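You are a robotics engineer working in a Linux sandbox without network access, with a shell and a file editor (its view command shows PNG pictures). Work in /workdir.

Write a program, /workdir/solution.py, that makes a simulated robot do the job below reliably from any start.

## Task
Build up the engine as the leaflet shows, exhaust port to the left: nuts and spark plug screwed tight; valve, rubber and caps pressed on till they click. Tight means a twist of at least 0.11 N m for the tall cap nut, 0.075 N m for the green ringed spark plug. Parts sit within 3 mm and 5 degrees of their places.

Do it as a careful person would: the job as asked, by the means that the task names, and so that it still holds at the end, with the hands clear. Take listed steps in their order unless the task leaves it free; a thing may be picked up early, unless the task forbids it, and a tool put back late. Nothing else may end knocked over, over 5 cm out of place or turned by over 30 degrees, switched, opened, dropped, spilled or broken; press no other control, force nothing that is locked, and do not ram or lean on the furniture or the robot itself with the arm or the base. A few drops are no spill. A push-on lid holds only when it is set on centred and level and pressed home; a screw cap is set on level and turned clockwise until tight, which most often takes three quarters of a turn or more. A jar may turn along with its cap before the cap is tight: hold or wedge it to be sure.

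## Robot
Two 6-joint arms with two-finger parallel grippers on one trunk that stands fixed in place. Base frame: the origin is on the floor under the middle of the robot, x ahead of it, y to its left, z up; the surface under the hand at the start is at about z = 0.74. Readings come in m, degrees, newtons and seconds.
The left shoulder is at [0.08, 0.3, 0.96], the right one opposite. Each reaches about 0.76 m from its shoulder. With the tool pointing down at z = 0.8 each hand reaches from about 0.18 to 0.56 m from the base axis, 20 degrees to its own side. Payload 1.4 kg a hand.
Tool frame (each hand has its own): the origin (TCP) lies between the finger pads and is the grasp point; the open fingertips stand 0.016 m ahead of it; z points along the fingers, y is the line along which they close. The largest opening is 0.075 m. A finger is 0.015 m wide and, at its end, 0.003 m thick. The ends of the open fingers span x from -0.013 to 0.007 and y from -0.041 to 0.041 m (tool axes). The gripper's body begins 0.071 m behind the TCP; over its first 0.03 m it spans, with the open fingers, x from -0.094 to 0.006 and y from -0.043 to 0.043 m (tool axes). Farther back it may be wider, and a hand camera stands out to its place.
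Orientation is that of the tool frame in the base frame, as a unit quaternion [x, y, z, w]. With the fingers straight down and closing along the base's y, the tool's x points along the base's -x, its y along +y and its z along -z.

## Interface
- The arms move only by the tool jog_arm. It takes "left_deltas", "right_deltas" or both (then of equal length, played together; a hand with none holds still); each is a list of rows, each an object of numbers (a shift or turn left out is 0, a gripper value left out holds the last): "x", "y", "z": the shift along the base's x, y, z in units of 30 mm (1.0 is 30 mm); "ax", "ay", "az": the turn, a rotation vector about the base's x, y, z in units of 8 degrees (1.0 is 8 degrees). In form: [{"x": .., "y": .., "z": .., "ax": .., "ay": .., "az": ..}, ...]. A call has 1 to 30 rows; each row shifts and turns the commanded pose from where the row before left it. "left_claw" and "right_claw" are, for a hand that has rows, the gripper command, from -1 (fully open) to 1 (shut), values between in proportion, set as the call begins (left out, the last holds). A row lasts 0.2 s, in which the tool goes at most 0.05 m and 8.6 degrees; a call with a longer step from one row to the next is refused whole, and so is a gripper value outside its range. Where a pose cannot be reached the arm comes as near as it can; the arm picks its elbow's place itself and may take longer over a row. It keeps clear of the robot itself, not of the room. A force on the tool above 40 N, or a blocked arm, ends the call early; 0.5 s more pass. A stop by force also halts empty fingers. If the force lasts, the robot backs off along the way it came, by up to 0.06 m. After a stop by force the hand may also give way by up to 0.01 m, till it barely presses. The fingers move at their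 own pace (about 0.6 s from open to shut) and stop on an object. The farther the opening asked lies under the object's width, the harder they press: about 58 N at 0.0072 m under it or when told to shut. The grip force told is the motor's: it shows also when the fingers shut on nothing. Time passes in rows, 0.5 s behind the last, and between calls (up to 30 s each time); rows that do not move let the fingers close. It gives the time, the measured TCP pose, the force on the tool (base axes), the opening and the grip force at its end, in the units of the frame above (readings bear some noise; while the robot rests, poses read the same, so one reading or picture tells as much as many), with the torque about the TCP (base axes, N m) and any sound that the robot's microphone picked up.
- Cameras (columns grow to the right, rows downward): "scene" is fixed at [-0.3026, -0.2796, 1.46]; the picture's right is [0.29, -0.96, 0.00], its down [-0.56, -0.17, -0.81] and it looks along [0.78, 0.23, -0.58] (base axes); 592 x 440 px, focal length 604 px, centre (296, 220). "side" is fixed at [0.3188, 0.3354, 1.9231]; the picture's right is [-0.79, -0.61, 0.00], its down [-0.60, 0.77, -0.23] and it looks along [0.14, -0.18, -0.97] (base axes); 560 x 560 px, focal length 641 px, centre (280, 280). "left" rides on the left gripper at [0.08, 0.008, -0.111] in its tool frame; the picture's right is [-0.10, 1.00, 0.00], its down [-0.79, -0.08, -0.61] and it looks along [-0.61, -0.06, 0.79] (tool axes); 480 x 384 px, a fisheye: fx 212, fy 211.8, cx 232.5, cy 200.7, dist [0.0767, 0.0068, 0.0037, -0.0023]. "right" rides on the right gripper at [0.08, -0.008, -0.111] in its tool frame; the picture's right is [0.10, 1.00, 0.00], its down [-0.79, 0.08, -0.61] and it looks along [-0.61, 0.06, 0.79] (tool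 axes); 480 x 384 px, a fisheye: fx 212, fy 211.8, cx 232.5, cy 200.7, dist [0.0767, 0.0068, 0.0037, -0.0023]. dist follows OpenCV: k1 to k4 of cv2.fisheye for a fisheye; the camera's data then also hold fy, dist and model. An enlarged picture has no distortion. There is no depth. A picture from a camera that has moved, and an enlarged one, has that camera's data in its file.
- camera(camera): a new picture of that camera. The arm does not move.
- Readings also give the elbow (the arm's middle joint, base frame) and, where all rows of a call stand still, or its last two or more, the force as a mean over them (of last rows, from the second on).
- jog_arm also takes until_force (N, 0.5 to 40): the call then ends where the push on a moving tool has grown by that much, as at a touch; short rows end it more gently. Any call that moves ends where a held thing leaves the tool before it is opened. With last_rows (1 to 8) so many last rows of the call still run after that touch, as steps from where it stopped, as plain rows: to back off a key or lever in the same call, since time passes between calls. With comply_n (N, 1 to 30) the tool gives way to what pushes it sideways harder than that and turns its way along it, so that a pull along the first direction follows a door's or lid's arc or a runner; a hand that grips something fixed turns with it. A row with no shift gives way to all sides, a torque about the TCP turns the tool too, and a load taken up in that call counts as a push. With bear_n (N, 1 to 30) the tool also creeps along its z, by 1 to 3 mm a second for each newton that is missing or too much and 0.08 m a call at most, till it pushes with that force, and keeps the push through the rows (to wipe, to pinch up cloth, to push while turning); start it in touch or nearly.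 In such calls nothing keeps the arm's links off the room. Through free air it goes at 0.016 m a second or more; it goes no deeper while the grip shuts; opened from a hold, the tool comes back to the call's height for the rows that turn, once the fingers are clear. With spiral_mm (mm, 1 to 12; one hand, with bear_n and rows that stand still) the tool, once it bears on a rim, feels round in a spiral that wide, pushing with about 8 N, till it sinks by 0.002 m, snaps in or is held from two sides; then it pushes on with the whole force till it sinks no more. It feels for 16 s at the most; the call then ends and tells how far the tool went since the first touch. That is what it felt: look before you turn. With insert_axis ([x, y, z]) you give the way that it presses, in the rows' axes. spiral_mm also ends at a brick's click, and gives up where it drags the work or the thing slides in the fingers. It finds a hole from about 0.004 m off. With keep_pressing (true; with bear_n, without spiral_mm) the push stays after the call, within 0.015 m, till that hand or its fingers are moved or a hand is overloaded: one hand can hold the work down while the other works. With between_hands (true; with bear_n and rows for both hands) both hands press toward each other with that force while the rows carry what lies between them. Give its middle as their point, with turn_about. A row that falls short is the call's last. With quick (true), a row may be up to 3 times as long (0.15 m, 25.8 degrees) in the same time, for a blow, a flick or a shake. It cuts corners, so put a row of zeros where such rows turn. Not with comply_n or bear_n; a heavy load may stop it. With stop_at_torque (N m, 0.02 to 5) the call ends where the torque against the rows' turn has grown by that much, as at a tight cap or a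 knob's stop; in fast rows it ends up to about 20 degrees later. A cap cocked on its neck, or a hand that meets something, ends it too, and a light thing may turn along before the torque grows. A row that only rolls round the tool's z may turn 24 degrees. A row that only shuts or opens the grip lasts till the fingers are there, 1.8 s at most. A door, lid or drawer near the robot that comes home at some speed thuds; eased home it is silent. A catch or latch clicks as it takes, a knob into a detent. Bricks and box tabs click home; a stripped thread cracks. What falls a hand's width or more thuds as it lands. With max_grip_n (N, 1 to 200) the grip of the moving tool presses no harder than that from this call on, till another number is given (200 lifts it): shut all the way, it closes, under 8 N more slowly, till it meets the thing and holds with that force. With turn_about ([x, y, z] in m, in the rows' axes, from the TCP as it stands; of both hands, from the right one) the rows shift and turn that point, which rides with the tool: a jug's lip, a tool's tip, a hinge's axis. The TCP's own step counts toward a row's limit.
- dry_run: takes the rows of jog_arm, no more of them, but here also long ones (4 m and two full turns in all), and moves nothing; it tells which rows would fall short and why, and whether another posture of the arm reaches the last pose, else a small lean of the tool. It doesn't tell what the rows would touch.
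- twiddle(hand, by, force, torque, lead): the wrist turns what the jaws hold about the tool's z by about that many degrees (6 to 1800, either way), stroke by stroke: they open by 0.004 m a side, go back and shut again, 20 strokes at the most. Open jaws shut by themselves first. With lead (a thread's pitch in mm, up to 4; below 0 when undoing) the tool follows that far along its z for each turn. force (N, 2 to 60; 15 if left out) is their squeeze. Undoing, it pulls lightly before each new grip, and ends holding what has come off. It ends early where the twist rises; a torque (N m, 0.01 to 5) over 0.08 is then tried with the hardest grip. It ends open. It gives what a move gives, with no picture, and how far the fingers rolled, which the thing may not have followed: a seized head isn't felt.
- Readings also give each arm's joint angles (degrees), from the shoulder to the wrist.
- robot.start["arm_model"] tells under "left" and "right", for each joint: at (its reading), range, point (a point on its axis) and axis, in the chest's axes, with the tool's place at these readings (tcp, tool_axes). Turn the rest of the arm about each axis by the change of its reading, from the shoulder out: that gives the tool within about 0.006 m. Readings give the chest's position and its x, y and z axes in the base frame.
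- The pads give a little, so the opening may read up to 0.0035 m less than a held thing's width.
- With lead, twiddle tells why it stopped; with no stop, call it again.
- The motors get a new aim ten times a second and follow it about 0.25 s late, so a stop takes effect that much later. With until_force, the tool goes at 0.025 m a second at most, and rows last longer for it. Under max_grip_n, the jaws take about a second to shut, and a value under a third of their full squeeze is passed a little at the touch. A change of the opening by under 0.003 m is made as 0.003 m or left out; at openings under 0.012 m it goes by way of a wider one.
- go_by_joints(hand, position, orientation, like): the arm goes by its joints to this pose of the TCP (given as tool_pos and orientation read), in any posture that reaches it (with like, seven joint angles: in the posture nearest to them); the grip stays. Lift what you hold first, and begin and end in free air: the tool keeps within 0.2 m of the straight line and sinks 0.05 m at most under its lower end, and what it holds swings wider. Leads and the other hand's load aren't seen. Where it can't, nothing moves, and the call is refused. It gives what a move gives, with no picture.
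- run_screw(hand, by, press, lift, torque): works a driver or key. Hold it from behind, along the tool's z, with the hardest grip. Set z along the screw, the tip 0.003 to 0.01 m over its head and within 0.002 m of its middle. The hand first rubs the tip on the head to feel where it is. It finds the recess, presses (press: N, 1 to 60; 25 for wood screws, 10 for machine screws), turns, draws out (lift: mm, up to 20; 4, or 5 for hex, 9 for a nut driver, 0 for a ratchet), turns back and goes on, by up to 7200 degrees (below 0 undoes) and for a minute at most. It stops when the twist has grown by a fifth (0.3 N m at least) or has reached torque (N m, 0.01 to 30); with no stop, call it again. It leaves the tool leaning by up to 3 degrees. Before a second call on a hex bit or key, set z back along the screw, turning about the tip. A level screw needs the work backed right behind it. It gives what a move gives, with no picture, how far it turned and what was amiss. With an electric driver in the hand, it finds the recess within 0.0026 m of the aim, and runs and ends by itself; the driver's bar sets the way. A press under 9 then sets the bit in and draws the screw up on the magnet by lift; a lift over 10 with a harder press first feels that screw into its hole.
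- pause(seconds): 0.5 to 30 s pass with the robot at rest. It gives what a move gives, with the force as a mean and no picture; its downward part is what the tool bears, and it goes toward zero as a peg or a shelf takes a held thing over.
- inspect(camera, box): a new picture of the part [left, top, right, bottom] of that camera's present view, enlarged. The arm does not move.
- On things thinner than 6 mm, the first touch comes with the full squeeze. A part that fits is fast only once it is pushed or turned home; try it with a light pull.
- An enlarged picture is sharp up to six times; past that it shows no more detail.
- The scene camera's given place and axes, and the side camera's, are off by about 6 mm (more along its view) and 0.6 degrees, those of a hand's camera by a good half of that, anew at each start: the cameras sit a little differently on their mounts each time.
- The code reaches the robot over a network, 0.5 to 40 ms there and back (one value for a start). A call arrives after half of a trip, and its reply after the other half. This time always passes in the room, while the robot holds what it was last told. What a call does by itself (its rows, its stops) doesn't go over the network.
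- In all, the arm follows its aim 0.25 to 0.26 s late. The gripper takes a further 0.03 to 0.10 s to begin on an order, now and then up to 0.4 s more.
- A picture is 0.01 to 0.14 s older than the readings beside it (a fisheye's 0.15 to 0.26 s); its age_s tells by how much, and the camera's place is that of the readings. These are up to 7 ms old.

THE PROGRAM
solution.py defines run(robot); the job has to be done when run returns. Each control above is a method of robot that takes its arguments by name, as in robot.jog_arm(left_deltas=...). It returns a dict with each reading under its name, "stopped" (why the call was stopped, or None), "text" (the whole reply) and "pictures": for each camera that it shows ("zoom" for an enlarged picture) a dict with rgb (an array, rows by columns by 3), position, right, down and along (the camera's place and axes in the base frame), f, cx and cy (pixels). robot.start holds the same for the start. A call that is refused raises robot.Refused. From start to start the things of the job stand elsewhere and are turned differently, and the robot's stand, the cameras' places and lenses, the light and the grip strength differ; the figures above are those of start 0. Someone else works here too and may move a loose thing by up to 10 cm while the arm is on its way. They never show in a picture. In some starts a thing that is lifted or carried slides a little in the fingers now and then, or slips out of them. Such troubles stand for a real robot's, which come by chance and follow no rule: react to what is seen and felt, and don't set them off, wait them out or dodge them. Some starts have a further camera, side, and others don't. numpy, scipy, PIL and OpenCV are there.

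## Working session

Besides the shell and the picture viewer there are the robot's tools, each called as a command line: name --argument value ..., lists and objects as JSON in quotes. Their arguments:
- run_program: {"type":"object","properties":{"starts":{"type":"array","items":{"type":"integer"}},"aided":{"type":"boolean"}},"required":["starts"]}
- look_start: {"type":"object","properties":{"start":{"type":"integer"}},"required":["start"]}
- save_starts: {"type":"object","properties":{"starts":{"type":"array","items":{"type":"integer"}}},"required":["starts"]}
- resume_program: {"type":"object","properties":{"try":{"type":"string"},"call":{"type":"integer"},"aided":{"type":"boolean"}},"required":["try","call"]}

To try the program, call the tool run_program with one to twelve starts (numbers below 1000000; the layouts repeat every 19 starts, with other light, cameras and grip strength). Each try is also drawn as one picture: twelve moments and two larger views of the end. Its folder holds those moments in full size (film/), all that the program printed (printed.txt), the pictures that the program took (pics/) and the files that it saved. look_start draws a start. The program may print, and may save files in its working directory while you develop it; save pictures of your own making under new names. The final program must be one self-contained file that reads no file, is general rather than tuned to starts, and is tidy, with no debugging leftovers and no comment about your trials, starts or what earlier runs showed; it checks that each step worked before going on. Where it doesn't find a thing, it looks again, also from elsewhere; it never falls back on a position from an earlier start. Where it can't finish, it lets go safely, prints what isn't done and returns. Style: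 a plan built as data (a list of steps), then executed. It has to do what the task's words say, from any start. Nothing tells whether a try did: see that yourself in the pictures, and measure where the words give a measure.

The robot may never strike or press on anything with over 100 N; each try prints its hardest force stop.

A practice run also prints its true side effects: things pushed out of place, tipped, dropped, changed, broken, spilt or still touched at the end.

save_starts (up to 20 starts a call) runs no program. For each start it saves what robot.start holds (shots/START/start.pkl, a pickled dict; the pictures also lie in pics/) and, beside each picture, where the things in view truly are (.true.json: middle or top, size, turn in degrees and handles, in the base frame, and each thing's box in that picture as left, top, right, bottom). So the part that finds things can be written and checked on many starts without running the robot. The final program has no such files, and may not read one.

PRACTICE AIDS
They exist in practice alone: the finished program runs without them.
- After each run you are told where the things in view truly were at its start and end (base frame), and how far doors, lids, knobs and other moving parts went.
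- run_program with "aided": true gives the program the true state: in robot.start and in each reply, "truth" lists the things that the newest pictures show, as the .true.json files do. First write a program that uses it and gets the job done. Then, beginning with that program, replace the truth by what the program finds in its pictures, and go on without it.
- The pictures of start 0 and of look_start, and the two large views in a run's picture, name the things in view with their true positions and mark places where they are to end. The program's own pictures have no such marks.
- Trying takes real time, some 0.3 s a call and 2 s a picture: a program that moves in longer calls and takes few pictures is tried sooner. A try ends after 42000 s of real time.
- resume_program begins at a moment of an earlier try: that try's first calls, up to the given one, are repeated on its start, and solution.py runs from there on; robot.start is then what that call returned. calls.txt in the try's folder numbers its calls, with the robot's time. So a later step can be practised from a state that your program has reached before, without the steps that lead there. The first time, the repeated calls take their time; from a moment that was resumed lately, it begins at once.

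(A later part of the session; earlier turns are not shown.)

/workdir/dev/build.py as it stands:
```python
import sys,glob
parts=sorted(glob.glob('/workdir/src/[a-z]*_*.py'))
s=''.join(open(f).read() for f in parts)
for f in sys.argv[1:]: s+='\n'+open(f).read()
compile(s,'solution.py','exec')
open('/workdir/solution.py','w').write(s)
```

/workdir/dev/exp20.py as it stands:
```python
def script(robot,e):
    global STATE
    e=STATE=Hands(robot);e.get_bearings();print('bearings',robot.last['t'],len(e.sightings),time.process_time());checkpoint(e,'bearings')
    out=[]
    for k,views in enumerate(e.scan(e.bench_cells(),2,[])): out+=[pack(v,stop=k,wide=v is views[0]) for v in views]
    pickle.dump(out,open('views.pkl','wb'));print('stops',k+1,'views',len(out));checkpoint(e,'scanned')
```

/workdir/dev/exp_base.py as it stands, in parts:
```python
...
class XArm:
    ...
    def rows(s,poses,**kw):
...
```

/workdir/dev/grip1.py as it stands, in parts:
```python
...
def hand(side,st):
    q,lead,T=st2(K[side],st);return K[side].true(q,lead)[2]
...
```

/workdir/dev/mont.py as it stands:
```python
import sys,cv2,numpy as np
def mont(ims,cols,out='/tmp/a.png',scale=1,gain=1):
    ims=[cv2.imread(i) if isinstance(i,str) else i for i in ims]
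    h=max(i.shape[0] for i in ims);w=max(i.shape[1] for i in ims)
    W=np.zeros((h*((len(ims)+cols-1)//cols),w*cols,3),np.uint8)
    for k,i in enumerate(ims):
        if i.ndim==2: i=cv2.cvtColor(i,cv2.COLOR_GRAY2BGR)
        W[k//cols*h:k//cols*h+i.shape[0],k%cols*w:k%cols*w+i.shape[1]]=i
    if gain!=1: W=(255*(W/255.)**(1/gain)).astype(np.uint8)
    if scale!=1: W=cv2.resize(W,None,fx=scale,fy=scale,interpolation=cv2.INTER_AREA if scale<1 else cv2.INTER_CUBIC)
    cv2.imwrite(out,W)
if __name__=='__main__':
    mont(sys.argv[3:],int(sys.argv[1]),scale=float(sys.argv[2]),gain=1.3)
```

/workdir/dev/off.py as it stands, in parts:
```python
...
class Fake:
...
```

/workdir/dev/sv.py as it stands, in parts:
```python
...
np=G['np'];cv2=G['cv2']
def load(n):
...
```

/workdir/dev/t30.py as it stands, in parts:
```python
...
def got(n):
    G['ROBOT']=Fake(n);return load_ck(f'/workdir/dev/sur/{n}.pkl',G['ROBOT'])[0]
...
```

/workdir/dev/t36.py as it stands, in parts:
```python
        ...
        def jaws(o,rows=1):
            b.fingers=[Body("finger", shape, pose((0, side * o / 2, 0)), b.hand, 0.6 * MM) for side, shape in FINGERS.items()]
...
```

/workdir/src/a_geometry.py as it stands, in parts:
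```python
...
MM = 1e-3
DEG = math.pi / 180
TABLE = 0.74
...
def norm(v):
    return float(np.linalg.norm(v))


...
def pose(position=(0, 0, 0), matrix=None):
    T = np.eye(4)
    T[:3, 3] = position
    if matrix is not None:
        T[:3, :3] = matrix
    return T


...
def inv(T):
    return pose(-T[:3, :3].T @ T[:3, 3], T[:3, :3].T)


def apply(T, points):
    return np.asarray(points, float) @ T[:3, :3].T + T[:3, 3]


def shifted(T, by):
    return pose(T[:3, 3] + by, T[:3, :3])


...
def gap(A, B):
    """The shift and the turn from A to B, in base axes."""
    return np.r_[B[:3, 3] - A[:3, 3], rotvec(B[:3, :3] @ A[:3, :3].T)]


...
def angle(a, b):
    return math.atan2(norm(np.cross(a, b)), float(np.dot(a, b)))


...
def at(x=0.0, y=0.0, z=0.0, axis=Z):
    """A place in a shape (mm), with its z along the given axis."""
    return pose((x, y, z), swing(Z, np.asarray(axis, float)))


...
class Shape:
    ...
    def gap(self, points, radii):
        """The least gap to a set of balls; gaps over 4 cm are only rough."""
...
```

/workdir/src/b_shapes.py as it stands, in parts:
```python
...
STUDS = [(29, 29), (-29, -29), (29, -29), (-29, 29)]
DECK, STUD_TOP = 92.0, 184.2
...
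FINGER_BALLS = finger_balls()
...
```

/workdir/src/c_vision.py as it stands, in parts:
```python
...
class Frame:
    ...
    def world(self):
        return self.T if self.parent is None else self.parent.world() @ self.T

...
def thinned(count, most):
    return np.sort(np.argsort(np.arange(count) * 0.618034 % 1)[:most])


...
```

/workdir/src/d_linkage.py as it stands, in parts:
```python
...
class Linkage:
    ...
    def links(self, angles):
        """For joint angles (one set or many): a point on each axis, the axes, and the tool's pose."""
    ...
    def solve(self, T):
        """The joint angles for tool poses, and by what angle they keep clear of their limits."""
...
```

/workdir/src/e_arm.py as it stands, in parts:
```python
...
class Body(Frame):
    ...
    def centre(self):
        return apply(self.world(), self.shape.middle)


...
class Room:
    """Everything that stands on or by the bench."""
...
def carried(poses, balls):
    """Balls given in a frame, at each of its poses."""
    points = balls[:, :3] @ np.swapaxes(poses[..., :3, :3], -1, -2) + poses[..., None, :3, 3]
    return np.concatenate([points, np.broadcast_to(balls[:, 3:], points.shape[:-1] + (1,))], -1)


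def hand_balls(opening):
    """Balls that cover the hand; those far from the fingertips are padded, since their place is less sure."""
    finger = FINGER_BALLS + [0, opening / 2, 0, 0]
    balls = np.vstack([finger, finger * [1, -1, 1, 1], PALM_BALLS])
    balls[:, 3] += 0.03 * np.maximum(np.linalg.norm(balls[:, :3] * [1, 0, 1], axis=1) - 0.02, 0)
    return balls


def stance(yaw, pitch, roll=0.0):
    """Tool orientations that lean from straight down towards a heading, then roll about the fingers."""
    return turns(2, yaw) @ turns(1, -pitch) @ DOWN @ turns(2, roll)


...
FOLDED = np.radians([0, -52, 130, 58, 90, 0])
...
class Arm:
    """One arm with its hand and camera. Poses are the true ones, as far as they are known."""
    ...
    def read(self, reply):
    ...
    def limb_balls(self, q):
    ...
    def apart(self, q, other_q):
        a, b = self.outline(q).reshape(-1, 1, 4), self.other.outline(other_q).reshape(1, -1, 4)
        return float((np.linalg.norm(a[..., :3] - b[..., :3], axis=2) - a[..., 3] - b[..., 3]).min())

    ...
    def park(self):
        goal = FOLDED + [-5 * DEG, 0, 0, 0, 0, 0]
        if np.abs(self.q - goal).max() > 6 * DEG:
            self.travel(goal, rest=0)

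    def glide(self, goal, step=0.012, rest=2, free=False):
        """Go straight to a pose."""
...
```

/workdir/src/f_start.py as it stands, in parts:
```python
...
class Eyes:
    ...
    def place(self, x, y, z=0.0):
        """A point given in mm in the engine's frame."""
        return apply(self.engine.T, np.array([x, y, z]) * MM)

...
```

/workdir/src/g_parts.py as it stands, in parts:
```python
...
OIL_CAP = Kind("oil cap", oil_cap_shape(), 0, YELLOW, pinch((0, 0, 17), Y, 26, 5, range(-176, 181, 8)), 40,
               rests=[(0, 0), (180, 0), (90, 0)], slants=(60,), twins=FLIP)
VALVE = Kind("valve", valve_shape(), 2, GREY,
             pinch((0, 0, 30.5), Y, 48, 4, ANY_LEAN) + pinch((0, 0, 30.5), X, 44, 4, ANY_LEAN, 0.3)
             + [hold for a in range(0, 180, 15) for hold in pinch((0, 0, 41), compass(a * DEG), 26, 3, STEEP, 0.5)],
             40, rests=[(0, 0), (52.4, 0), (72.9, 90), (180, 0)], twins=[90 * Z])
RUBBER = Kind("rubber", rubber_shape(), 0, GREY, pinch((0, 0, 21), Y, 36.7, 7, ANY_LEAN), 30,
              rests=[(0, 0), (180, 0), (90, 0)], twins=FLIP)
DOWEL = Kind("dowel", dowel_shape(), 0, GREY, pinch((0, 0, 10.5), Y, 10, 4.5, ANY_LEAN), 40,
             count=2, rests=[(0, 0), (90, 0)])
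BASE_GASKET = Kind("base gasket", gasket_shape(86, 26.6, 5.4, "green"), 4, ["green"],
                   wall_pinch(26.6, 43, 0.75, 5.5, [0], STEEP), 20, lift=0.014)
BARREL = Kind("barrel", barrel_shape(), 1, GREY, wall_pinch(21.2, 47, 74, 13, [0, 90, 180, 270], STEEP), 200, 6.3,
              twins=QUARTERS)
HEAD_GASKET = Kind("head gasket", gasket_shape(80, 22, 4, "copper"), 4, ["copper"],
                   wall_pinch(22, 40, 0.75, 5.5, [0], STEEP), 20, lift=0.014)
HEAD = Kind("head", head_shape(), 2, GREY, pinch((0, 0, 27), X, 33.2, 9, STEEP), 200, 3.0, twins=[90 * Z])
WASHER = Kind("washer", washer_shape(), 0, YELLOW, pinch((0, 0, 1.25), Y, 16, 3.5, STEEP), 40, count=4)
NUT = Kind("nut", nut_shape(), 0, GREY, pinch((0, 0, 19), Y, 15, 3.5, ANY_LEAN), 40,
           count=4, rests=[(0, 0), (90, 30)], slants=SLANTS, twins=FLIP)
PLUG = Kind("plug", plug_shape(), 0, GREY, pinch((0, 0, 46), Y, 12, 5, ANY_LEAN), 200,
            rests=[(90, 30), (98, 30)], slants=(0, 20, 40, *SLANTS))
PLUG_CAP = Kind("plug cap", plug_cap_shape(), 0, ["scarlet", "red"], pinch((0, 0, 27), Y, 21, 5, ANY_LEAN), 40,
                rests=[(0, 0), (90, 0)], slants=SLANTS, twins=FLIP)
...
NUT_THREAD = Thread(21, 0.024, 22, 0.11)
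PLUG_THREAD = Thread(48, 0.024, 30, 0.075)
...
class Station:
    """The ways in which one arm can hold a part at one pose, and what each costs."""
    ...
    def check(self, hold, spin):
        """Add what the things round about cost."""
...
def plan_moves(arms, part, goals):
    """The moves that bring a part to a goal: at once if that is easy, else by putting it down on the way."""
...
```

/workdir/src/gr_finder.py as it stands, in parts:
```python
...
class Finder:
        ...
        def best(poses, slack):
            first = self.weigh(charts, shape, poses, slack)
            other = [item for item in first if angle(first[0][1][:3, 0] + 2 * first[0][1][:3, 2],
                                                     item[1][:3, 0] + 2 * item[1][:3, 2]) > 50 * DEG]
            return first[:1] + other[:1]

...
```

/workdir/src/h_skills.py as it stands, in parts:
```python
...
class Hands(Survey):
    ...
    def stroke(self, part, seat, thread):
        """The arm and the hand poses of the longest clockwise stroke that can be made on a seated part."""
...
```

```bash
cd /workdir; cat > src/i_plan.py <<'E'


# ---------------------------------------------------------------- the plan

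# Each step puts a part on its seat, given in the frame of the part that bears it. The heights are in mm over
# the seat: where the part begins to enter, and how low the fingers take it.
Step = collections.namedtuple("Step", "kind bearer seat mouth low finish")

PLAN = [
    Step(OIL_CAP, None, at(140, -12, 77.8), 10.2, 0, "press"),
    Step(VALVE, None, at(86, 0, 62), 26, 0, "press"),
    Step(RUBBER, VALVE, at(0, 0, 34), 10, 0, "press"),
    *[Step(DOWEL, None, at(x, y, 87), STUD_TOP - 87, 6, "slide") for x, y in STUDS[:2]],
    Step(BASE_GASKET, None, at(0, 0, DECK), STUD_TOP - DECK, 48, "drop"),
    Step(BARREL, None, at(0, 0, 83.5), STUD_TOP - 93.5, 0, "bed"),
    Step(HEAD_GASKET, None, at(0, 0, 157.5), STUD_TOP - 157.5, 6, "drop"),
    Step(HEAD, None, at(0, 0, 159), STUD_TOP - 159, 0, "bed"),
    *[Step(WASHER, None, at(x, y, 171), STUD_TOP - 171, 9, "drop") for x, y in STUDS],
    *[Step(NUT, None, at(x, y, 173.5), STUD_TOP - 173.5, 2, "screw") for x, y in STUDS],
    Step(PLUG, HEAD, at(0, 0, 0), 12, 3, "screw"),
    Step(PLUG_CAP, PLUG, at(0, 0, 35), 34, 0, "press"),
]
E
sed -n 131,137p src/a_geometry.py; cd dev; cat > t41.py <<'E'
exec(open('t30.py').read())
import time
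np.set_printoptions(precision=2,suppress=True,linewidth=200)
def mm(T): T=T.copy();T[:3,3]*=MM;return T
def feas(n):
    e=got(n);done={};out=[];t0=time.time()
    for a in e.arms: a.q=FOLDED
    for s in PLAN:
        base=e.engine if s.bearer is None else done.get(s.bearer)
        parts=[b for b in e.found if b.kind is s.kind and not b.fitted]
        if not parts or base is None: out.append(s.kind.name+':absent');continue
        seat=base.world()@mm(s.seat);best=([],np.inf,parts[0])
        for p in parts:
            goals=[Station(a,p,shifted(seat,s.low*MM*Z),(s.mouth-s.low)*MM+.02,False,steep if s.finish=='press' else None) for a in e.arms]
            m,c=plan_moves(e.arms,p,goals)
            if c<best[1]: best=m,c,p
            if c<4: break
        m,c,p=best
        if c>7 or len(m)>2:
            r=min(norm((p.centre()-a.linkage.foot)[:2]) for a in e.arms)
            out.append(f"{s.kind.name}:{len(m)}/{c:.0f}"+(f"[r{r:.2f} x{p.centre()[0]:.2f} e{tuple(int(x) for x in apply(inv(e.engine.T),p.centre())*1000)} t{angle(p.T[:3,2],Z)/DEG:.0f} goal{[int(np.isfinite(g.costs).sum()) for g in goals]}]" if not m else ''))
        p.T=seat;p.fitted=True;done[s.kind]=p
        if s.finish=='screw':
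            try: e.stroke(p,seat,NUT_THREAD if s.kind is NUT else PLUG_THREAD)
            except Trouble: out.append('NOSTROKE '+s.kind.name)
    print(n,'%.0fs'%(time.time()-t0),' '.join(out),flush=True)
for n in map(int,sys.argv[1:]): feas(n)
E
cat > par.sh <<'E'
# par.sh script.py [layouts]: runs on two cores
s=$1;shift;L=${@:-0 1 2 3 4 5 6 7 8 9 10 11 12 13 14 15 16 17 18}
echo $L | tr ' ' '\n' | xargs -P 2 -n 1 python3 $s > /tmp/par.out 2>&1; sort -n /tmp/par.out | cut -c1-${W:-400}
E
timeout 560 sh par.sh t41.py 0 1 2 3 4 5 6 8
```

```text
def at(x=0.0, y=0.0, z=0.0, axis=Z):
    """A place in a shape (mm), with its z along the given axis."""
    return pose((x, y, z), swing(Z, np.asarray(axis, float)))


HERE = at()

0 12s head:0/inf[r0.74 x0.80 e(-424, -3, 16) t0 goal[5, 2]] nut:0/inf[r0.35 x0.34 e(3, -220, 6) t90 goal[116, 174]] nut:0/inf[r0.46 x0.41 e(11, -106, 14) t90 goal[65, 107]]
1 22s head gasket:0/inf[r0.21 x0.26 e(-330, -122, 14) t0 goal[27, 53]] washer:0/inf[r0.21 x0.19 e(42, -192, 16) t0 goal[20, 32]] washer:0/inf[r0.18 x0.19 e(92, -193, 16) t0 goal[28, 35]] washer:0/inf[r0.26 x0.20 e(-6, -190, 16) t0 goal[23, 35]] washer:0/inf[r0.30 x0.20 e(-56, -190, 15) t1 goal[24, 31]] nut:0/inf[r0.29 x0.33 e(89, -59, 12) t90 goal[89, 222]] nut:0/inf[r0.36 x0.31 e(-128, -78, 6) t9
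2 7s NOSTROKE nut nut:0/inf[r0.40 x0.45 e(48, -85, 6) t90 goal[58, 184]] nut:0/inf[r0.42 x0.43 e(-39, -97, 11) t114 goal[55, 117]] NOSTROKE nut plug cap:0/inf[r0.64 x0.70 e(124, 168, 10) t90 goal[50, 121]]
3 13s barrel:0/inf[r0.60 x0.61 e(-169, -5, 37) t0 goal[8, 15]] head:0/inf[r0.74 x0.80 e(-422, 5, 16) t0 goal[5, 0]] nut:0/inf[r0.47 x0.48 e(-85, -112, 14) t90 goal[72, 112]]
4 9s barrel:0/inf[r0.66 x0.65 e(-156, 26, 37) t0 goal[6, 14]] head:0/inf[r0.70 x0.75 e(-322, -7, 16) t0 goal[4, 3]] nut:absent
5 9s head:0/inf[r0.72 x0.76 e(-314, 8, 16) t0 goal[3, 4]] nut:0/inf[r0.51 x0.48 e(-20, -87, 6) t90 goal[54, 108]] plug cap:absent
6 13s oil cap:0/inf[r0.16 x0.22 e(296, -92, 12) t0 goal[33, 203]] dowel:0/inf[r0.67 x0.67 e(-238, 8, 7) t1 goal[64, 147]] head:0/inf[r0.74 x0.76 e(-326, 43, 16) t0 goal[3, 10]] nut:0/inf[r0.27 x0.29 e(165, -128, 6) t90 goal[56, 126]]
8 13s washer:0/inf[r0.28 x0.31 e(85, -181, 16) t0 goal[16, 21]] NOSTROKE nut nut:0/inf[r0.37 x0.40 e(57, -90, 6) t90 goal[82, 163]] nut:0/inf[r0.24 x0.28 e(118, -213, 6) t90 goal[76, 114]] plug:0/inf[r0.35 x0.40 e(143, -93, 9) t98 goal[79, 139]]
```

```bash
cd /workdir/dev; W=700 timeout 560 sh par.sh t41.py 1 9 10 11 12 13 14 15 16 17 | sed 's/ goal\[[0-9, ]*\]//g; s/:0\/inf//g'
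```

```text
1 24s head gasket[r0.21 x0.26 e(-330, -122, 14) t0] washer[r0.21 x0.19 e(42, -192, 16) t0] washer[r0.18 x0.19 e(92, -193, 16) t0] washer[r0.26 x0.20 e(-6, -190, 16) t0] washer[r0.30 x0.20 e(-56, -190, 15) t1] nut[r0.29 x0.33 e(89, -59, 12) t90] nut[r0.36 x0.31 e(-128, -78, 6) t90] nut[r0.28 x0.26 e(21, -122, 14) t91] nut:absent
9 12s dowel[r0.65 x0.66 e(-142, 171, 7) t1] washer[r0.37 x0.31 e(-64, -181, 16) t0] nut[r0.40 x0.41 e(15, -84, 6) t90]
10 19s dowel[r0.54 x0.55 e(88, 74, 13) t1] washer[r0.36 x0.30 e(35, -183, 15) t0] washer[r0.36 x0.30 e(-14, -183, 15) t0] washer[r0.33 x0.30 e(-68, -180, 15) t0] nut[r0.32 x0.26 e(66, -216, 9) t113]
11 14s head[r0.74 x0.80 e(-422, 13, 16) t0]
12 25s washer[r0.14 x0.20 e(-14, -182, 16) t0] washer[r0.16 x0.20 e(35, -182, 16) t0] washer[r0.14 x0.20 e(-64, -182, 16) t0] washer[r0.18 x0.20 e(85, -181, 15) t0] nut:2/7 nut[r0.23 x0.29 e(-4, -88, 6) t89]
13 16s head gasket[r0.21 x0.27 e(-332, -164, 14) t1] nut[r0.39 x0.37 e(-103, -72, 6) t90] nut[r0.35 x0.35 e(77, -84, 6) t90] nut[r0.21 x0.22 e(128, -215, 11) t112]
14 13s head[r0.73 x0.77 e(-352, 31, 16) t0] nut[r0.43 x0.42 e(3, -107, 6) t90] nut[r0.56 x0.58 e(-74, 49, 13) t91]
15 15s base gasket[r0.44 x0.48 e(-195, -161, 1) t1] barrel[r0.60 x0.59 e(-176, 16, 37) t0] head gasket[r0.51 x0.57 e(-318, -159, 1) t1] head[r0.68 x0.72 e(-372, 2, 16) t0] nut[r0.48 x0.48 e(-116, -89, 6) t90] nut[r0.24 x0.18 e(192, -194, 6) t90]
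16 18s dowel:absent head gasket[r0.21 x0.27 e(-324, -145, 14) t0] washer[r0.25 x0.24 e(86, -182, 15) t0] nut[r0.36 x0.32 e(-84, -94, 6) t90] nut[r0.36 x0.32 e(26, -95, 6) t90] nut[r0.30 x0.28 e(61, -142, 14) t90] plug[r0.46 x0.51 e(158, 88, 13) t106]
17 10s oil cap[r0.27 x0.25 e(223, -133, 12) t179] head[r0.72 x0.78 e(-407, -13, 16) t0] plug cap[r0.26 x0.21 e(227, -184, 10) t90]
```

```bash
cd /workdir/dev; cat > t42.py <<'E'
exec(open('t30.py').read())
import collections
np.set_printoptions(precision=2,suppress=True,linewidth=200)
def src(n,name,x,y):
    e=got(n);p=min([b for b in e.found if b.name==name],key=lambda b:norm((b.centre()-e.place(x,y))[:2]))
    for a in e.arms:
        s=Station(a,p,p.T);idx=np.argwhere(np.isfinite(s.costs));C=collections.Counter();ok=[]
        for h,sp in idx[thinned(len(idx),80)]:
            s.check(h,sp)
            if np.isfinite(s.costs[h,sp]): ok.append(int(angle(p.kind.holds[h][:3,2],-Z)/DEG*np.sign(-p.kind.holds[h][2,0])))
            else: C[tuple(sorted({w[0]+'/'+w[1] for w in why(a,s.q[h,sp],p.kind.widths[h]+.006,[p]) if w[2]<(.3 if w[0]!='trunk' and w[1]=='hand' else 5)}))]+=1
        print(n,name,a.side,'reach',len(idx),'ok',sorted(set(ok)),C.most_common(4))
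    print('    axis in base',p.T[:3,2],'z',(p.centre()[2]-TABLE)*1e3)
for a in sys.argv[1:]:
    a=a.split(':');src(int(a[0]),a[1],float(a[2]),float(a[3]))
E
python3 t42.py 0:nut:3:-220 0:nut:11:-106 2:nut:48:-85 2:nut:-39:-97 3:nut:-85:-112 8:nut:118:-213 8:plug:143:-93 "6:oil cap:296:-92" "1:head gasket:-330:-122" 3:barrel:-169:-5 | cut -c1-250
```

```text
0 nut left reach 12 ok [] [(('board/hand',), 10), (('board/hand', 'washer/hand'), 2)]
0 nut right reach 4 ok [] [(('board/hand',), 4)]
    axis in base [-0.37 -0.93 -0.  ] z 6.399490932023855
0 nut left reach 12 ok [] [(('board/hand', 'engine/hand'), 5), (('engine/hand', 'engine/limb'), 4), (('board/hand', 'engine/hand', 'engine/limb'), 2), (('board/hand',), 1)]
0 nut right reach 14 ok [] [(('engine/hand', 'engine/limb'), 13), (('engine/hand',), 1)]
    axis in base [ 0.99 -0.14  0.  ] z 14.528242592891427
2 nut left reach 0 ok [] []
2 nut right reach 12 ok [] [(('engine/hand', 'engine/limb'), 8), (('engine/hand',), 2), (('board/hand', 'engine/hand', 'nut/hand'), 1), (('engine/hand', 'nut/hand'), 1)]
    axis in base [ 0.05  1.   -0.  ] z 6.314055513392258
2 nut left reach 1 ok [] [(('barrel/hand', 'board/hand', 'engine/hand'), 1)]
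2 nut right reach 0 ok [] []
    axis in base [ 0.81  0.42 -0.41] z 11.529185728886171
3 nut left reach 37 ok [-84, -78, -72, -66] [(('board/hand',), 27), (('board/hand', 'engine/hand', 'engine/limb'), 4), (('board/hand', 'engine/hand'), 1), (('engine/hand',), 1)]
3 nut right reach 5 ok [] [(('board/hand',), 5)]
    axis in base [-0.2   0.98 -0.  ] z 14.491812012034533
8 nut left reach 2 ok [] [(('board/hand',), 2)]
8 nut right reach 11 ok [] [(('board/hand',), 10), (('board/hand', 'washer/hand'), 1)]
    axis in base [-0.01  1.   -0.  ] z 6.49202035173535
8 plug left reach 0 ok [] []
8 plug right reach 11 ok [] [(('board/hand',), 6), (('block/hand', 'board/hand', 'plug cap/hand', 'valve/hand'), 2), (('board/hand', 'valve/hand'), 2), (('block/hand', 'board/hand', 'valve/hand'), 1)]
    axis in base [ 0.04 -0.99 -0.13] z 9.718264803183718
6 oil cap left reach 21 ok [] [(('block/hand',), 7), (('trunk/hand',), 6), (('block/hand', 'trunk/hand', 'trunk/limb'), 4), (('trunk/hand', 'trunk/limb'), 2)]
6 oil cap right reach 146 ok [] [(('block/hand',), 33), (('block/hand', 'trunk/hand'), 30), (('trunk/hand',), 7), (('block/hand', 'trunk/hand', 'trunk/limb'), 6)]
    axis in base [0. 0. 1.] z 12.109281027021579
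1 head gasket left reach 63 ok [-24, -18, -12, -6] [(('rack/hand',), 41), (('trunk/hand',), 14)]
1 head gasket right reach 18 ok [] [(('trunk/hand',), 8), (('rack/hand',), 7), (('base gasket/hand', 'rack/hand'), 2), (('trunk/hand', 'trunk/limb'), 1)]
    axis in base [ 0. -0.  1.] z 14.740528730434743
3 barrel left reach 10 ok [36, 42, 48, 54, 59] []
3 barrel right reach 5 ok [] [(('engine/hand', 'engine/limb'), 3), (('engine/hand',), 2)]
    axis in base [0. 0. 1.] z 37.050000000000026
```

```bash
cd /workdir/dev; cat exp14.py | cut -c1-200 | head -30; grep -h -A30 "" ../runs/03[0-9]_start9/log.txt | grep -i "body" | head -5 | cut -c1-200; python3 mont.py 2 1.1 ../shots/12/pics/000_side.png ../shots/1/pics/000_side.png ../shots/12/pics/000_scene.png ../shots/1/pics/000_scene.png 2>&1 | tail -1; ls ../shots/12/pics ../shots/1/pics
```

```text
def script(robot,e):
    room=Room();arms=[Arm(robot,s,room) for s in('left','right')];arms[0].other,arms[1].other=arms[::-1]
    a,b=arms;b.glide(pose(b.hand.T[:3,3]+[-.01,0,.13],stance(0.,8*DEG)),step=.03);b.park()
    a.glide(pose(a.hand.T[:3,3]+[-.01,0,.13],stance(0.,8*DEG)),step=.03);a.jaws(.04)
    rng=np.random.default_rng(1);out=[]
    while len(out)<420:
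        q=rng.uniform([-95,-40,40,-84,20,-114],[30,100,170,84,160,114])*DEG
        T=a.linkage.links(q)[2]
        if T[2,3]<.74 or T[2,2]>.1 or T[2,3]>1.1 or T[0,3]<.12 or norm(a.linkage.solve(T)[0]-q)>1e-3: continue
        B=carried(T,hand_balls(.04))
        if B[:,2].min()<.74: continue
        L=a.limb_balls(q)[6:]
        g=min(room.trunk.shape.gap(B[:,:3],B[:,3]),room.trunk.shape.gap(L[:,:3],L[:,3]))
        if g<-.01 or (g>.038 and rng.random()>.06) or a.apart(q,b.q)<0: continue
        last=a.linkage.links(a.aim)[2];rows=[]
        for P in a.linkage.links(np.linspace(a.aim,q,7)[1:])[2]:
            s=gap(last,P);last=P;rows.append(dict(zip(("x","y","z","ax","ay","az"),np.r_[s[:3]/.03,s[3:]/(8*DEG)].tolist())))
        try: t=robot.dry_run(left_deltas=rows)['text']
        except robot.Refused as x: t='REF '+str(x)
        out.append((q,g,t))
    pickle.dump(out,open('probe.pkl','wb'))
../shots/1/pics:
000_left.json
000_left.png
000_left.true.json
000_right.json
000_right.png
000_right.true.json
000_scene.json
000_scene.png
000_scene.true.json
000_side.json
000_side.png
000_side.true.json

../shots/12/pics:
000_left.json
000_left.png
000_left.true.json
000_right.json
000_right.png
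000_right.true.json
000_scene.json
000_scene.png
000_scene.true.json
000_side.json
000_side.png
000_side.true.json
```

View /tmp/a.png

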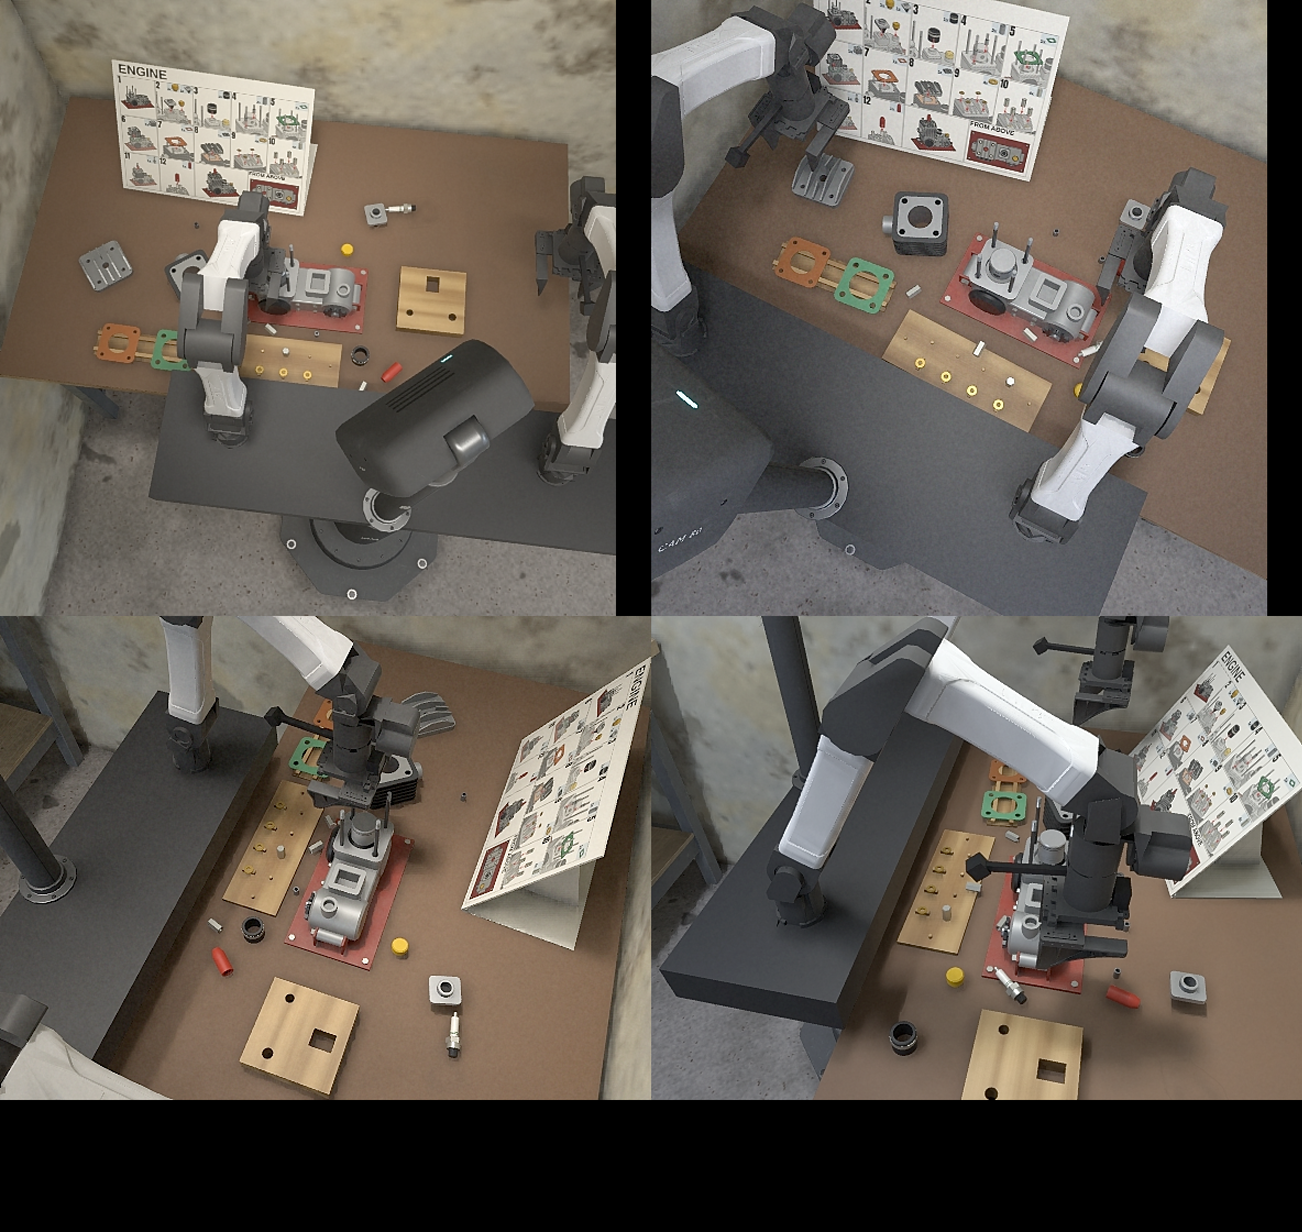

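```bash
cd /workdir/dev; cat > exp21.py <<'E'
def script(robot,e):
    room=Room();arms=[Arm(robot,s,room) for s in('left','right')];arms[0].other,arms[1].other=arms[::-1]
    a,b=arms;b.glide(pose(b.hand.T[:3,3]+[-.01,0,.13],stance(0.,8*DEG)),step=.03);b.park()
    a.glide(pose(a.hand.T[:3,3]+[-.01,0,.13],stance(0.,8*DEG)),step=.03);a.jaws(.025)
    a.glide(pose([.33,.2,.9],stance(-.3,0.)),step=.03)
    rng=np.random.default_rng(1);out=[]
    while len(out)<700:
        R=stance(rng.uniform(-180,180)*DEG,rng.uniform(0,50)*DEG,rng.uniform(-180,180)*DEG)
        T=pose([rng.uniform(.17,.27),rng.uniform(-.1,.4),rng.uniform(.76,.81)],R)
        if abs(R[2,1])>.3: continue
        q,r=a.linkage.solve(T)
        if r<2*DEG: continue
        B=carried(T,hand_balls(.025))
        if B[:,2].min()<.738: continue
        L=a.limb_balls(q)[6:]
        g=min(room.trunk.shape.gap(B[:,:3],B[:,3]),room.trunk.shape.gap(L[:,:3],L[:,3]))
        if g<-.025 or g>.015 or a.apart(q,b.q)<0: continue
        last=a.linkage.links(a.command)[2];rows=[]
        via,r=a.linkage.solve(shifted(T,[.06,0,.04]))
        for P in a.linkage.links(np.vstack([np.linspace(a.command,via,5)[1:],[q]]))[2]:
            s=gap(last,P);last=P;rows.append(dict(zip(("x","y","z","ax","ay","az"),np.r_[s[:3]/.03,s[3:]/(8*DEG)].tolist())))
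        try: t=robot.dry_run(left_deltas=rows)['text']
        except robot.Refused as x: t='REF '+str(x)
        out.append((q,g,t))
    pickle.dump((out,a.linkage),open('probe.pkl','wb')) if 0 else pickle.dump(out,open('probe.pkl','wb'))
E
python3 build.py harness.py exp21.py
```

```text
(no output)
```

run_program --starts '[12]'

```text
start 12: the program ran to its end; ended at 12 s after 705 calls; force stops 0; side effects: none; picture: runs/050_start12/film.png
truly, at the start (base frame, m): base gasket middle [0.228, 0.459, 0.755], turned -92.0 degrees; copper head gasket middle [0.232, 0.579, 0.755], turned -92.0 degrees; finned barrel middle [0.387, 0.444, 0.777], turned -144.0 degrees; cylinder head middle [0.406, 0.645, 0.756], turned -53.0 degrees; hollow dowel middle [0.526, 0.463, 0.748], turned -106.0 degrees; hollow dowel middle [0.301, 0.166, 0.748], turned -42.0 degrees; thick washer middle [0.208, 0.325, 0.756], turned -90.0 degrees; thick washer middle [0.208, 0.275, 0.756], turned -90.0 degrees; thick washer middle [0.208, 0.225, 0.756], turned -90.0 degrees; thick washer middle [0.208, 0.175, 0.756], turned -90.0 degrees; tall cap nut middle [0.309, 0.323, 0.75], turned 44.0 degrees; tall cap nut middle [0.301, 0.264, 0.747], turned -36.0 degrees; tall cap nut middle [0.25, 0.225, 0.761], turned -90.0 degrees; tall cap nut middle [0.195, 0.059, 0.747], turned -110.0 degrees; green ringed spark plug middle [0.619, 0.011, 0.75], turned 100.0 degrees; plug cap middle [0.234, 0.003, 0.75], turned 139.0 degrees
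truly, at the end (base frame, m): base gasket middle [0.228, 0.459, 0.755], turned -92.0 degrees; copper head gasket middle [0.232, 0.579, 0.755], turned -92.0 degrees; finned barrel middle [0.387, 0.444, 0.777], turned -144.0 degrees; cylinder head middle [0.406, 0.645, 0.756], turned -53.0 degrees; hollow dowel middle [0.526, 0.463, 0.748], turned -106.0 degrees; hollow dowel middle [0.301, 0.166, 0.748], turned -42.0 degrees; thick washer middle [0.208, 0.325, 0.756], turned -90.0 degrees; thick washer middle [0.208, 0.275, 0.756], turned -90.0 degrees; thick washer middle [0.208, 0.225, 0.756], turned -90.0 degrees; thick washer middle [0.208, 0.175, 0.756], turned -90.0 degrees; tall cap nut middle [0.309, 0.323, 0.75], turned 44.0 degrees; tall cap nut middle [0.301, 0.264, 0.747], turned -36.0 degrees; tall cap nut middle [0.25, 0.225, 0.761], turned -90.0 degrees; tall cap nut middle [0.195, 0.059, 0.747], turned -110.0 degrees; green ringed spark plug middle [0.619, 0.011, 0.75], turned 100.0 degrees; plug cap middle [0.234, 0.003, 0.75], turned 139.0 degrees
```

```bash
cd /workdir/dev; cat > t43.py <<'E'
from sv import *
import collections,re
P=pickle.load(open('/workdir/runs/050_start12/probe.pkl','rb'))
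print(collections.Counter(re.sub(r'[-\d.]+','#',t)[:160] for q,g,t in P).most_common(6))
print(P[0][2][:400])
g=np.array([p[1] for p in P])*1e3;bad=np.array(['body' in p[2] for p in P]);ok=np.array([len(p[2])==min(len(x[2]) for x in P) for p in P])
for lo in range(-25,15,5): m=(g>=lo)&(g<lo+5);print(lo,m.sum(),bad[m].sum(),ok[m].sum())
E
python3 t43.py | cut -c1-1200
```

```text
[('every row is in reach', 437), ("left hand would fall short: row # (row #: the arm would meet the robot's body; short by # m and # degrees; no clear posture reaches the last pose from here; it ", 198), ("left hand would fall short: row # (row #: the arm would meet the robot's body; short by # m and # degrees; no clear posture reaches the last pose from here)", 52), ('left hand would fall short: row #, # (row #: joint # at its end (# is at the shoulder); short by # m and # degrees; no clear posture reaches the last pose from ', 8), ('left hand would fall short: row # (row #: joint # at its end (# is at the shoulder); short by # m and # degrees; another posture of the arm reaches the last pos', 4), ('left hand would fall short: row #, # (row #: joint # at its end (# is at the shoulder); short by # m and # degrees; another posture of the arm reaches the last ', 1)]
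every row is in reach
-25 80 55 21
-20 78 61 14
-15 83 58 24
-10 95 52 43
-5 102 24 78
0 91 0 88
5 96 0 95
10 75 0 74
```

```bash
cd /workdir/dev; cat > t44.py <<'E'
from sv import *
np.set_printoptions(precision=0,suppress=True,linewidth=200)
D=[]
for f,op,n in ((glob.glob('/workdir/runs/03*/probe.pkl')[0],.04,9),('/workdir/runs/050_start12/probe.pkl',.025,12)):
    a=Arm(Fake(n),'left',Room());a.linkage.errors=0*a.linkage.errors
    for q,g,t in pickle.load(open(f,'rb')):
        bad="robot's body" in t
        if not bad and 'every row' not in t: continue
        D.append((bad,np.vstack([carried(a.linkage.links(q)[2],hand_balls(op)),a.limb_balls(q)[6:]])*1e3,q))
y=np.array([d[0] for d in D]);B=np.array([d[1] for d in D]);nf=2*len(FINGER_BALLS)
hb=hand_balls(.025)*1e3
grp=np.r_[np.where(hb[:nf,2]>-20,0,1),[2]*20,[3]*4,[4],[5]*5,[6],[7]*5,[8]*3];names='tip finger palm motor side rod cam fore wrist'.split()
def dist(F,H): return np.hypot(np.maximum(B[...,0]-F,0),np.maximum(B[...,2]-H,0))+np.minimum(np.maximum(B[...,0]-F,B[...,2]-H),0)-B[...,3]
for F,H in ((150,850),(150,860),(160,860),(140,850),(150,840)):
    d=dist(F,H);d[np.abs(B[...,1])>460]=99
    M=np.stack([d[:,grp==k].min(1) for k in range(9)],1)
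    m=np.array([np.quantile(M[~y,k],.003) for k in range(9)])
    pred=(M<m).any(1);print(F,H,dict(zip(names,m.round().tolist())),'missed',(y&~pred).sum(),'of',y.sum(),'false',(pred&~y).sum(),'by',[(y&(M[:,k]<m[k])).sum() for k in range(9)])
d=dist(150,850);M=np.stack([d[:,grp==k].min(1) for k in range(9)],1);m=np.array([np.quantile(M[~y,k],.003) for k in range(9)]);pred=(M<m).any(1)
for k in np.flatnonzero(y&~pred)[::6][:25]: print(M[k]-m,D[k][2]/DEG)
E
python3 t44.py | sed 's/np.int64//g' | cut -c1-260
```

```text
150 850 {'tip': 9.0, 'finger': 8.0, 'palm': 4.0, 'motor': 20.0, 'side': 26.0, 'rod': 1.0, 'cam': -11.0, 'fore': 33.0, 'wrist': 31.0} missed 66 of 341 false 20 by [(97), (223), (155), (61), (59), (4), (10), (3), (17)]
150 860 {'tip': 5.0, 'finger': 0.0, 'palm': 4.0, 'motor': 17.0, 'side': 21.0, 'rod': 1.0, 'cam': -13.0, 'fore': 30.0, 'wrist': 23.0} missed 70 of 341 false 20 by [(66), (143), (202), (75), (62), (7), (22), (3), (17)]
160 860 {'tip': -2.0, 'finger': -6.0, 'palm': -6.0, 'motor': 8.0, 'side': 13.0, 'rod': -9.0, 'cam': -21.0, 'fore': 21.0, 'wrist': 17.0} missed 72 of 341 false 20 by [(93), (181), (172), (61), (57), (4), (10), (3), (17)]
140 850 {'tip': 15.0, 'finger': 14.0, 'palm': 14.0, 'motor': 30.0, 'side': 34.0, 'rod': 11.0, 'cam': -3.0, 'fore': 42.0, 'wrist': 37.0} missed 76 of 341 false 20 by [(67), (178), (184), (68), (63), (7), (21), (3), (18)]
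150 840 {'tip': 11.0, 'finger': 11.0, 'palm': 5.0, 'motor': 24.0, 'side': 27.0, 'rod': 6.0, 'cam': -9.0, 'fore': 36.0, 'wrist': 39.0} missed 68 of 341 false 20 by [(109), (242), (111), (48), (43), (6), (9), (3), (18)]
[66.  6.  1.  6.  8. 55. 72. 74. 31.] [-65.   1. 164. -23.  60.  50.]
[ 2.  0.  8. 26. 46. 31. 33. 86. 58.] [-70.  70.  47.  36. 114.  -2.]
[ 37.  21.  28.  47.  70.  85.  94. 129.  76.] [ 29. -12. 157.  29. 120. -20.]
[ 24.  25.  36.  47.  69.  91. 123. 124.  68.] [  8.  10. 148.  49.  21.  -9.]
[ 30.  49.  75.  97. 124. 100. 100. 186. 133.] [ 23. -10. 143.  49.  34. -25.]
[ 59.  26.  18.  36.  63.  19.  15. 116.  62.] [ -49.   -4.  154.   22.   58. -107.]
[ 51.  36.  31.  52.  83.  21.  15. 115.  76.] [ -8.  -3. 157.  15. 111.  41.]
[ 67.  10.   3.  14.   1.  81. 132.  86.  37.] [-46.   2. 159.   4.  78.  78.]
[ 6.  6.  6. 27. 61. 39. 55. 91. 49.] [-56.  37. 116.  48.  87. -19.]
[ 58.  49.  45.  53.  95.  15.  16. 103.  68.] [ 11.   2. 158.   8.  81.   6.]
[ 25.  21.  24.  42.  79.  59.  63. 127.  80.] [-12. -10. 158.  24. 102. -18.]
[ 10.   2.   0.  23.  52.  53.  64. 108.  59.] [ -8.  -0. 158.  25.  80.  34.]
```

```bash
cd /workdir/dev; cat > t45.py <<'E'
exec(open('t44.py').read().split('for F,H in')[0])
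Q=np.array([d[2] for d in D]);Pn=a.linkage.links(Q)[0]*1e3
def seg(A,C):
    A=A[:,None];C=C[:,None];t=np.clip(np.sum((B[...,:3]-A)*(C-A),-1)/np.sum((C-A)**2,-1),0,1)[...,None];return np.linalg.norm(B[...,:3]-A-t*(C-A),axis=-1)-B[...,3]
d=dist(150,850);d[np.abs(B[...,1])>460]=99
obs={'slab':d,'post':seg(Pn[:,0]*[1,1,0]+[0,0,850],Pn[:,0]*[1,1,0]+[0,0,960]),'upper':seg(Pn[:,1],Pn[:,2])}
pred=np.zeros(len(y),bool);print(Pn[0,:2])
for nm,d in obs.items():
    M=np.stack([d[:,grp==k].min(1) for k in range(9)],1);m=np.array([np.sort(M[~y,k])[1] for k in range(9)])
    pred|=(M<m).any(1);print(nm,dict(zip(names,m.round().tolist())),'missed',(y&~pred).sum(),'false',(pred&~y).sum(),[int((y&(M[:,k]<m[k])).sum()) for k in range(9)])
for lo in range(140,170,4): k=(Q[:,2]/DEG>=lo)&(Q[:,2]/DEG<lo+4);print(lo,k.sum(),y[k].sum(),(y&~pred)[k].sum(),end=' | ')
print()
for name,f in (('A',lambda:(np.minimum(obs['slab'][:,grp<3].min(1)-9,obs['slab'][:,(grp>2)&(grp<7)].min(1)+0)<0)|(obs['post'][:,grp<7].min(1)<60)),
   ('B',lambda:(obs['slab'][:,grp<7].min(1)<12)|(obs['post'][:,grp<7].min(1)<60)|(Q[:,2]>156*DEG)),
   ('C',lambda:(obs['slab'][:,grp<7].min(1)<15)|(obs['post'][:,grp<7].min(1)<65)|(Q[:,2]>156*DEG))):
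    p=f();print(name,'missed',(y&~p).sum(),'false',(p&~y).sum())
g=np.array([min(a.room.trunk.shape.gap(b[:,:3]/1e3,b[:,3]/1e3),1) for b in B])*1e3;print('old missed',(y&(g>5.3)).sum(),'false',(~y&(g<5.3)).sum())
E
python3 t45.py | cut -c1-260
```

```text
[[ 60. 300. 919.]
 [ 78. 309. 960.]]
slab {'tip': 7.0, 'finger': 5.0, 'palm': 4.0, 'motor': 15.0, 'side': 20.0, 'rod': -0.0, 'cam': -20.0, 'fore': 15.0, 'wrist': 15.0} missed 90 false 7 [85, 192, 148, 28, 37, 4, 4, 1, 10]
post {'tip': 74.0, 'finger': 63.0, 'palm': 67.0, 'motor': 77.0, 'side': 95.0, 'rod': 59.0, 'cam': 32.0, 'fore': 79.0, 'wrist': 73.0} missed 76 false 13 [1, 6, 9, 7, 8, 11, 8, 1, 4]
upper {'tip': 78.0, 'finger': 53.0, 'palm': 51.0, 'motor': 57.0, 'side': 82.0, 'rod': 54.0, 'cam': 35.0, 'fore': 15.0, 'wrist': 53.0} missed 68 false 15 [1, 4, 5, 7, 6, 19, 21, 1, 4]
140 81 18 1 | 144 75 18 6 | 148 88 26 2 | 152 76 31 7 | 156 94 40 10 | 160 60 28 4 | 164 48 21 2 | 168 12 3 0 | 
A missed 12 false 63
B missed 3 false 234
C missed 1 false 289
old missed 0 false 330
```

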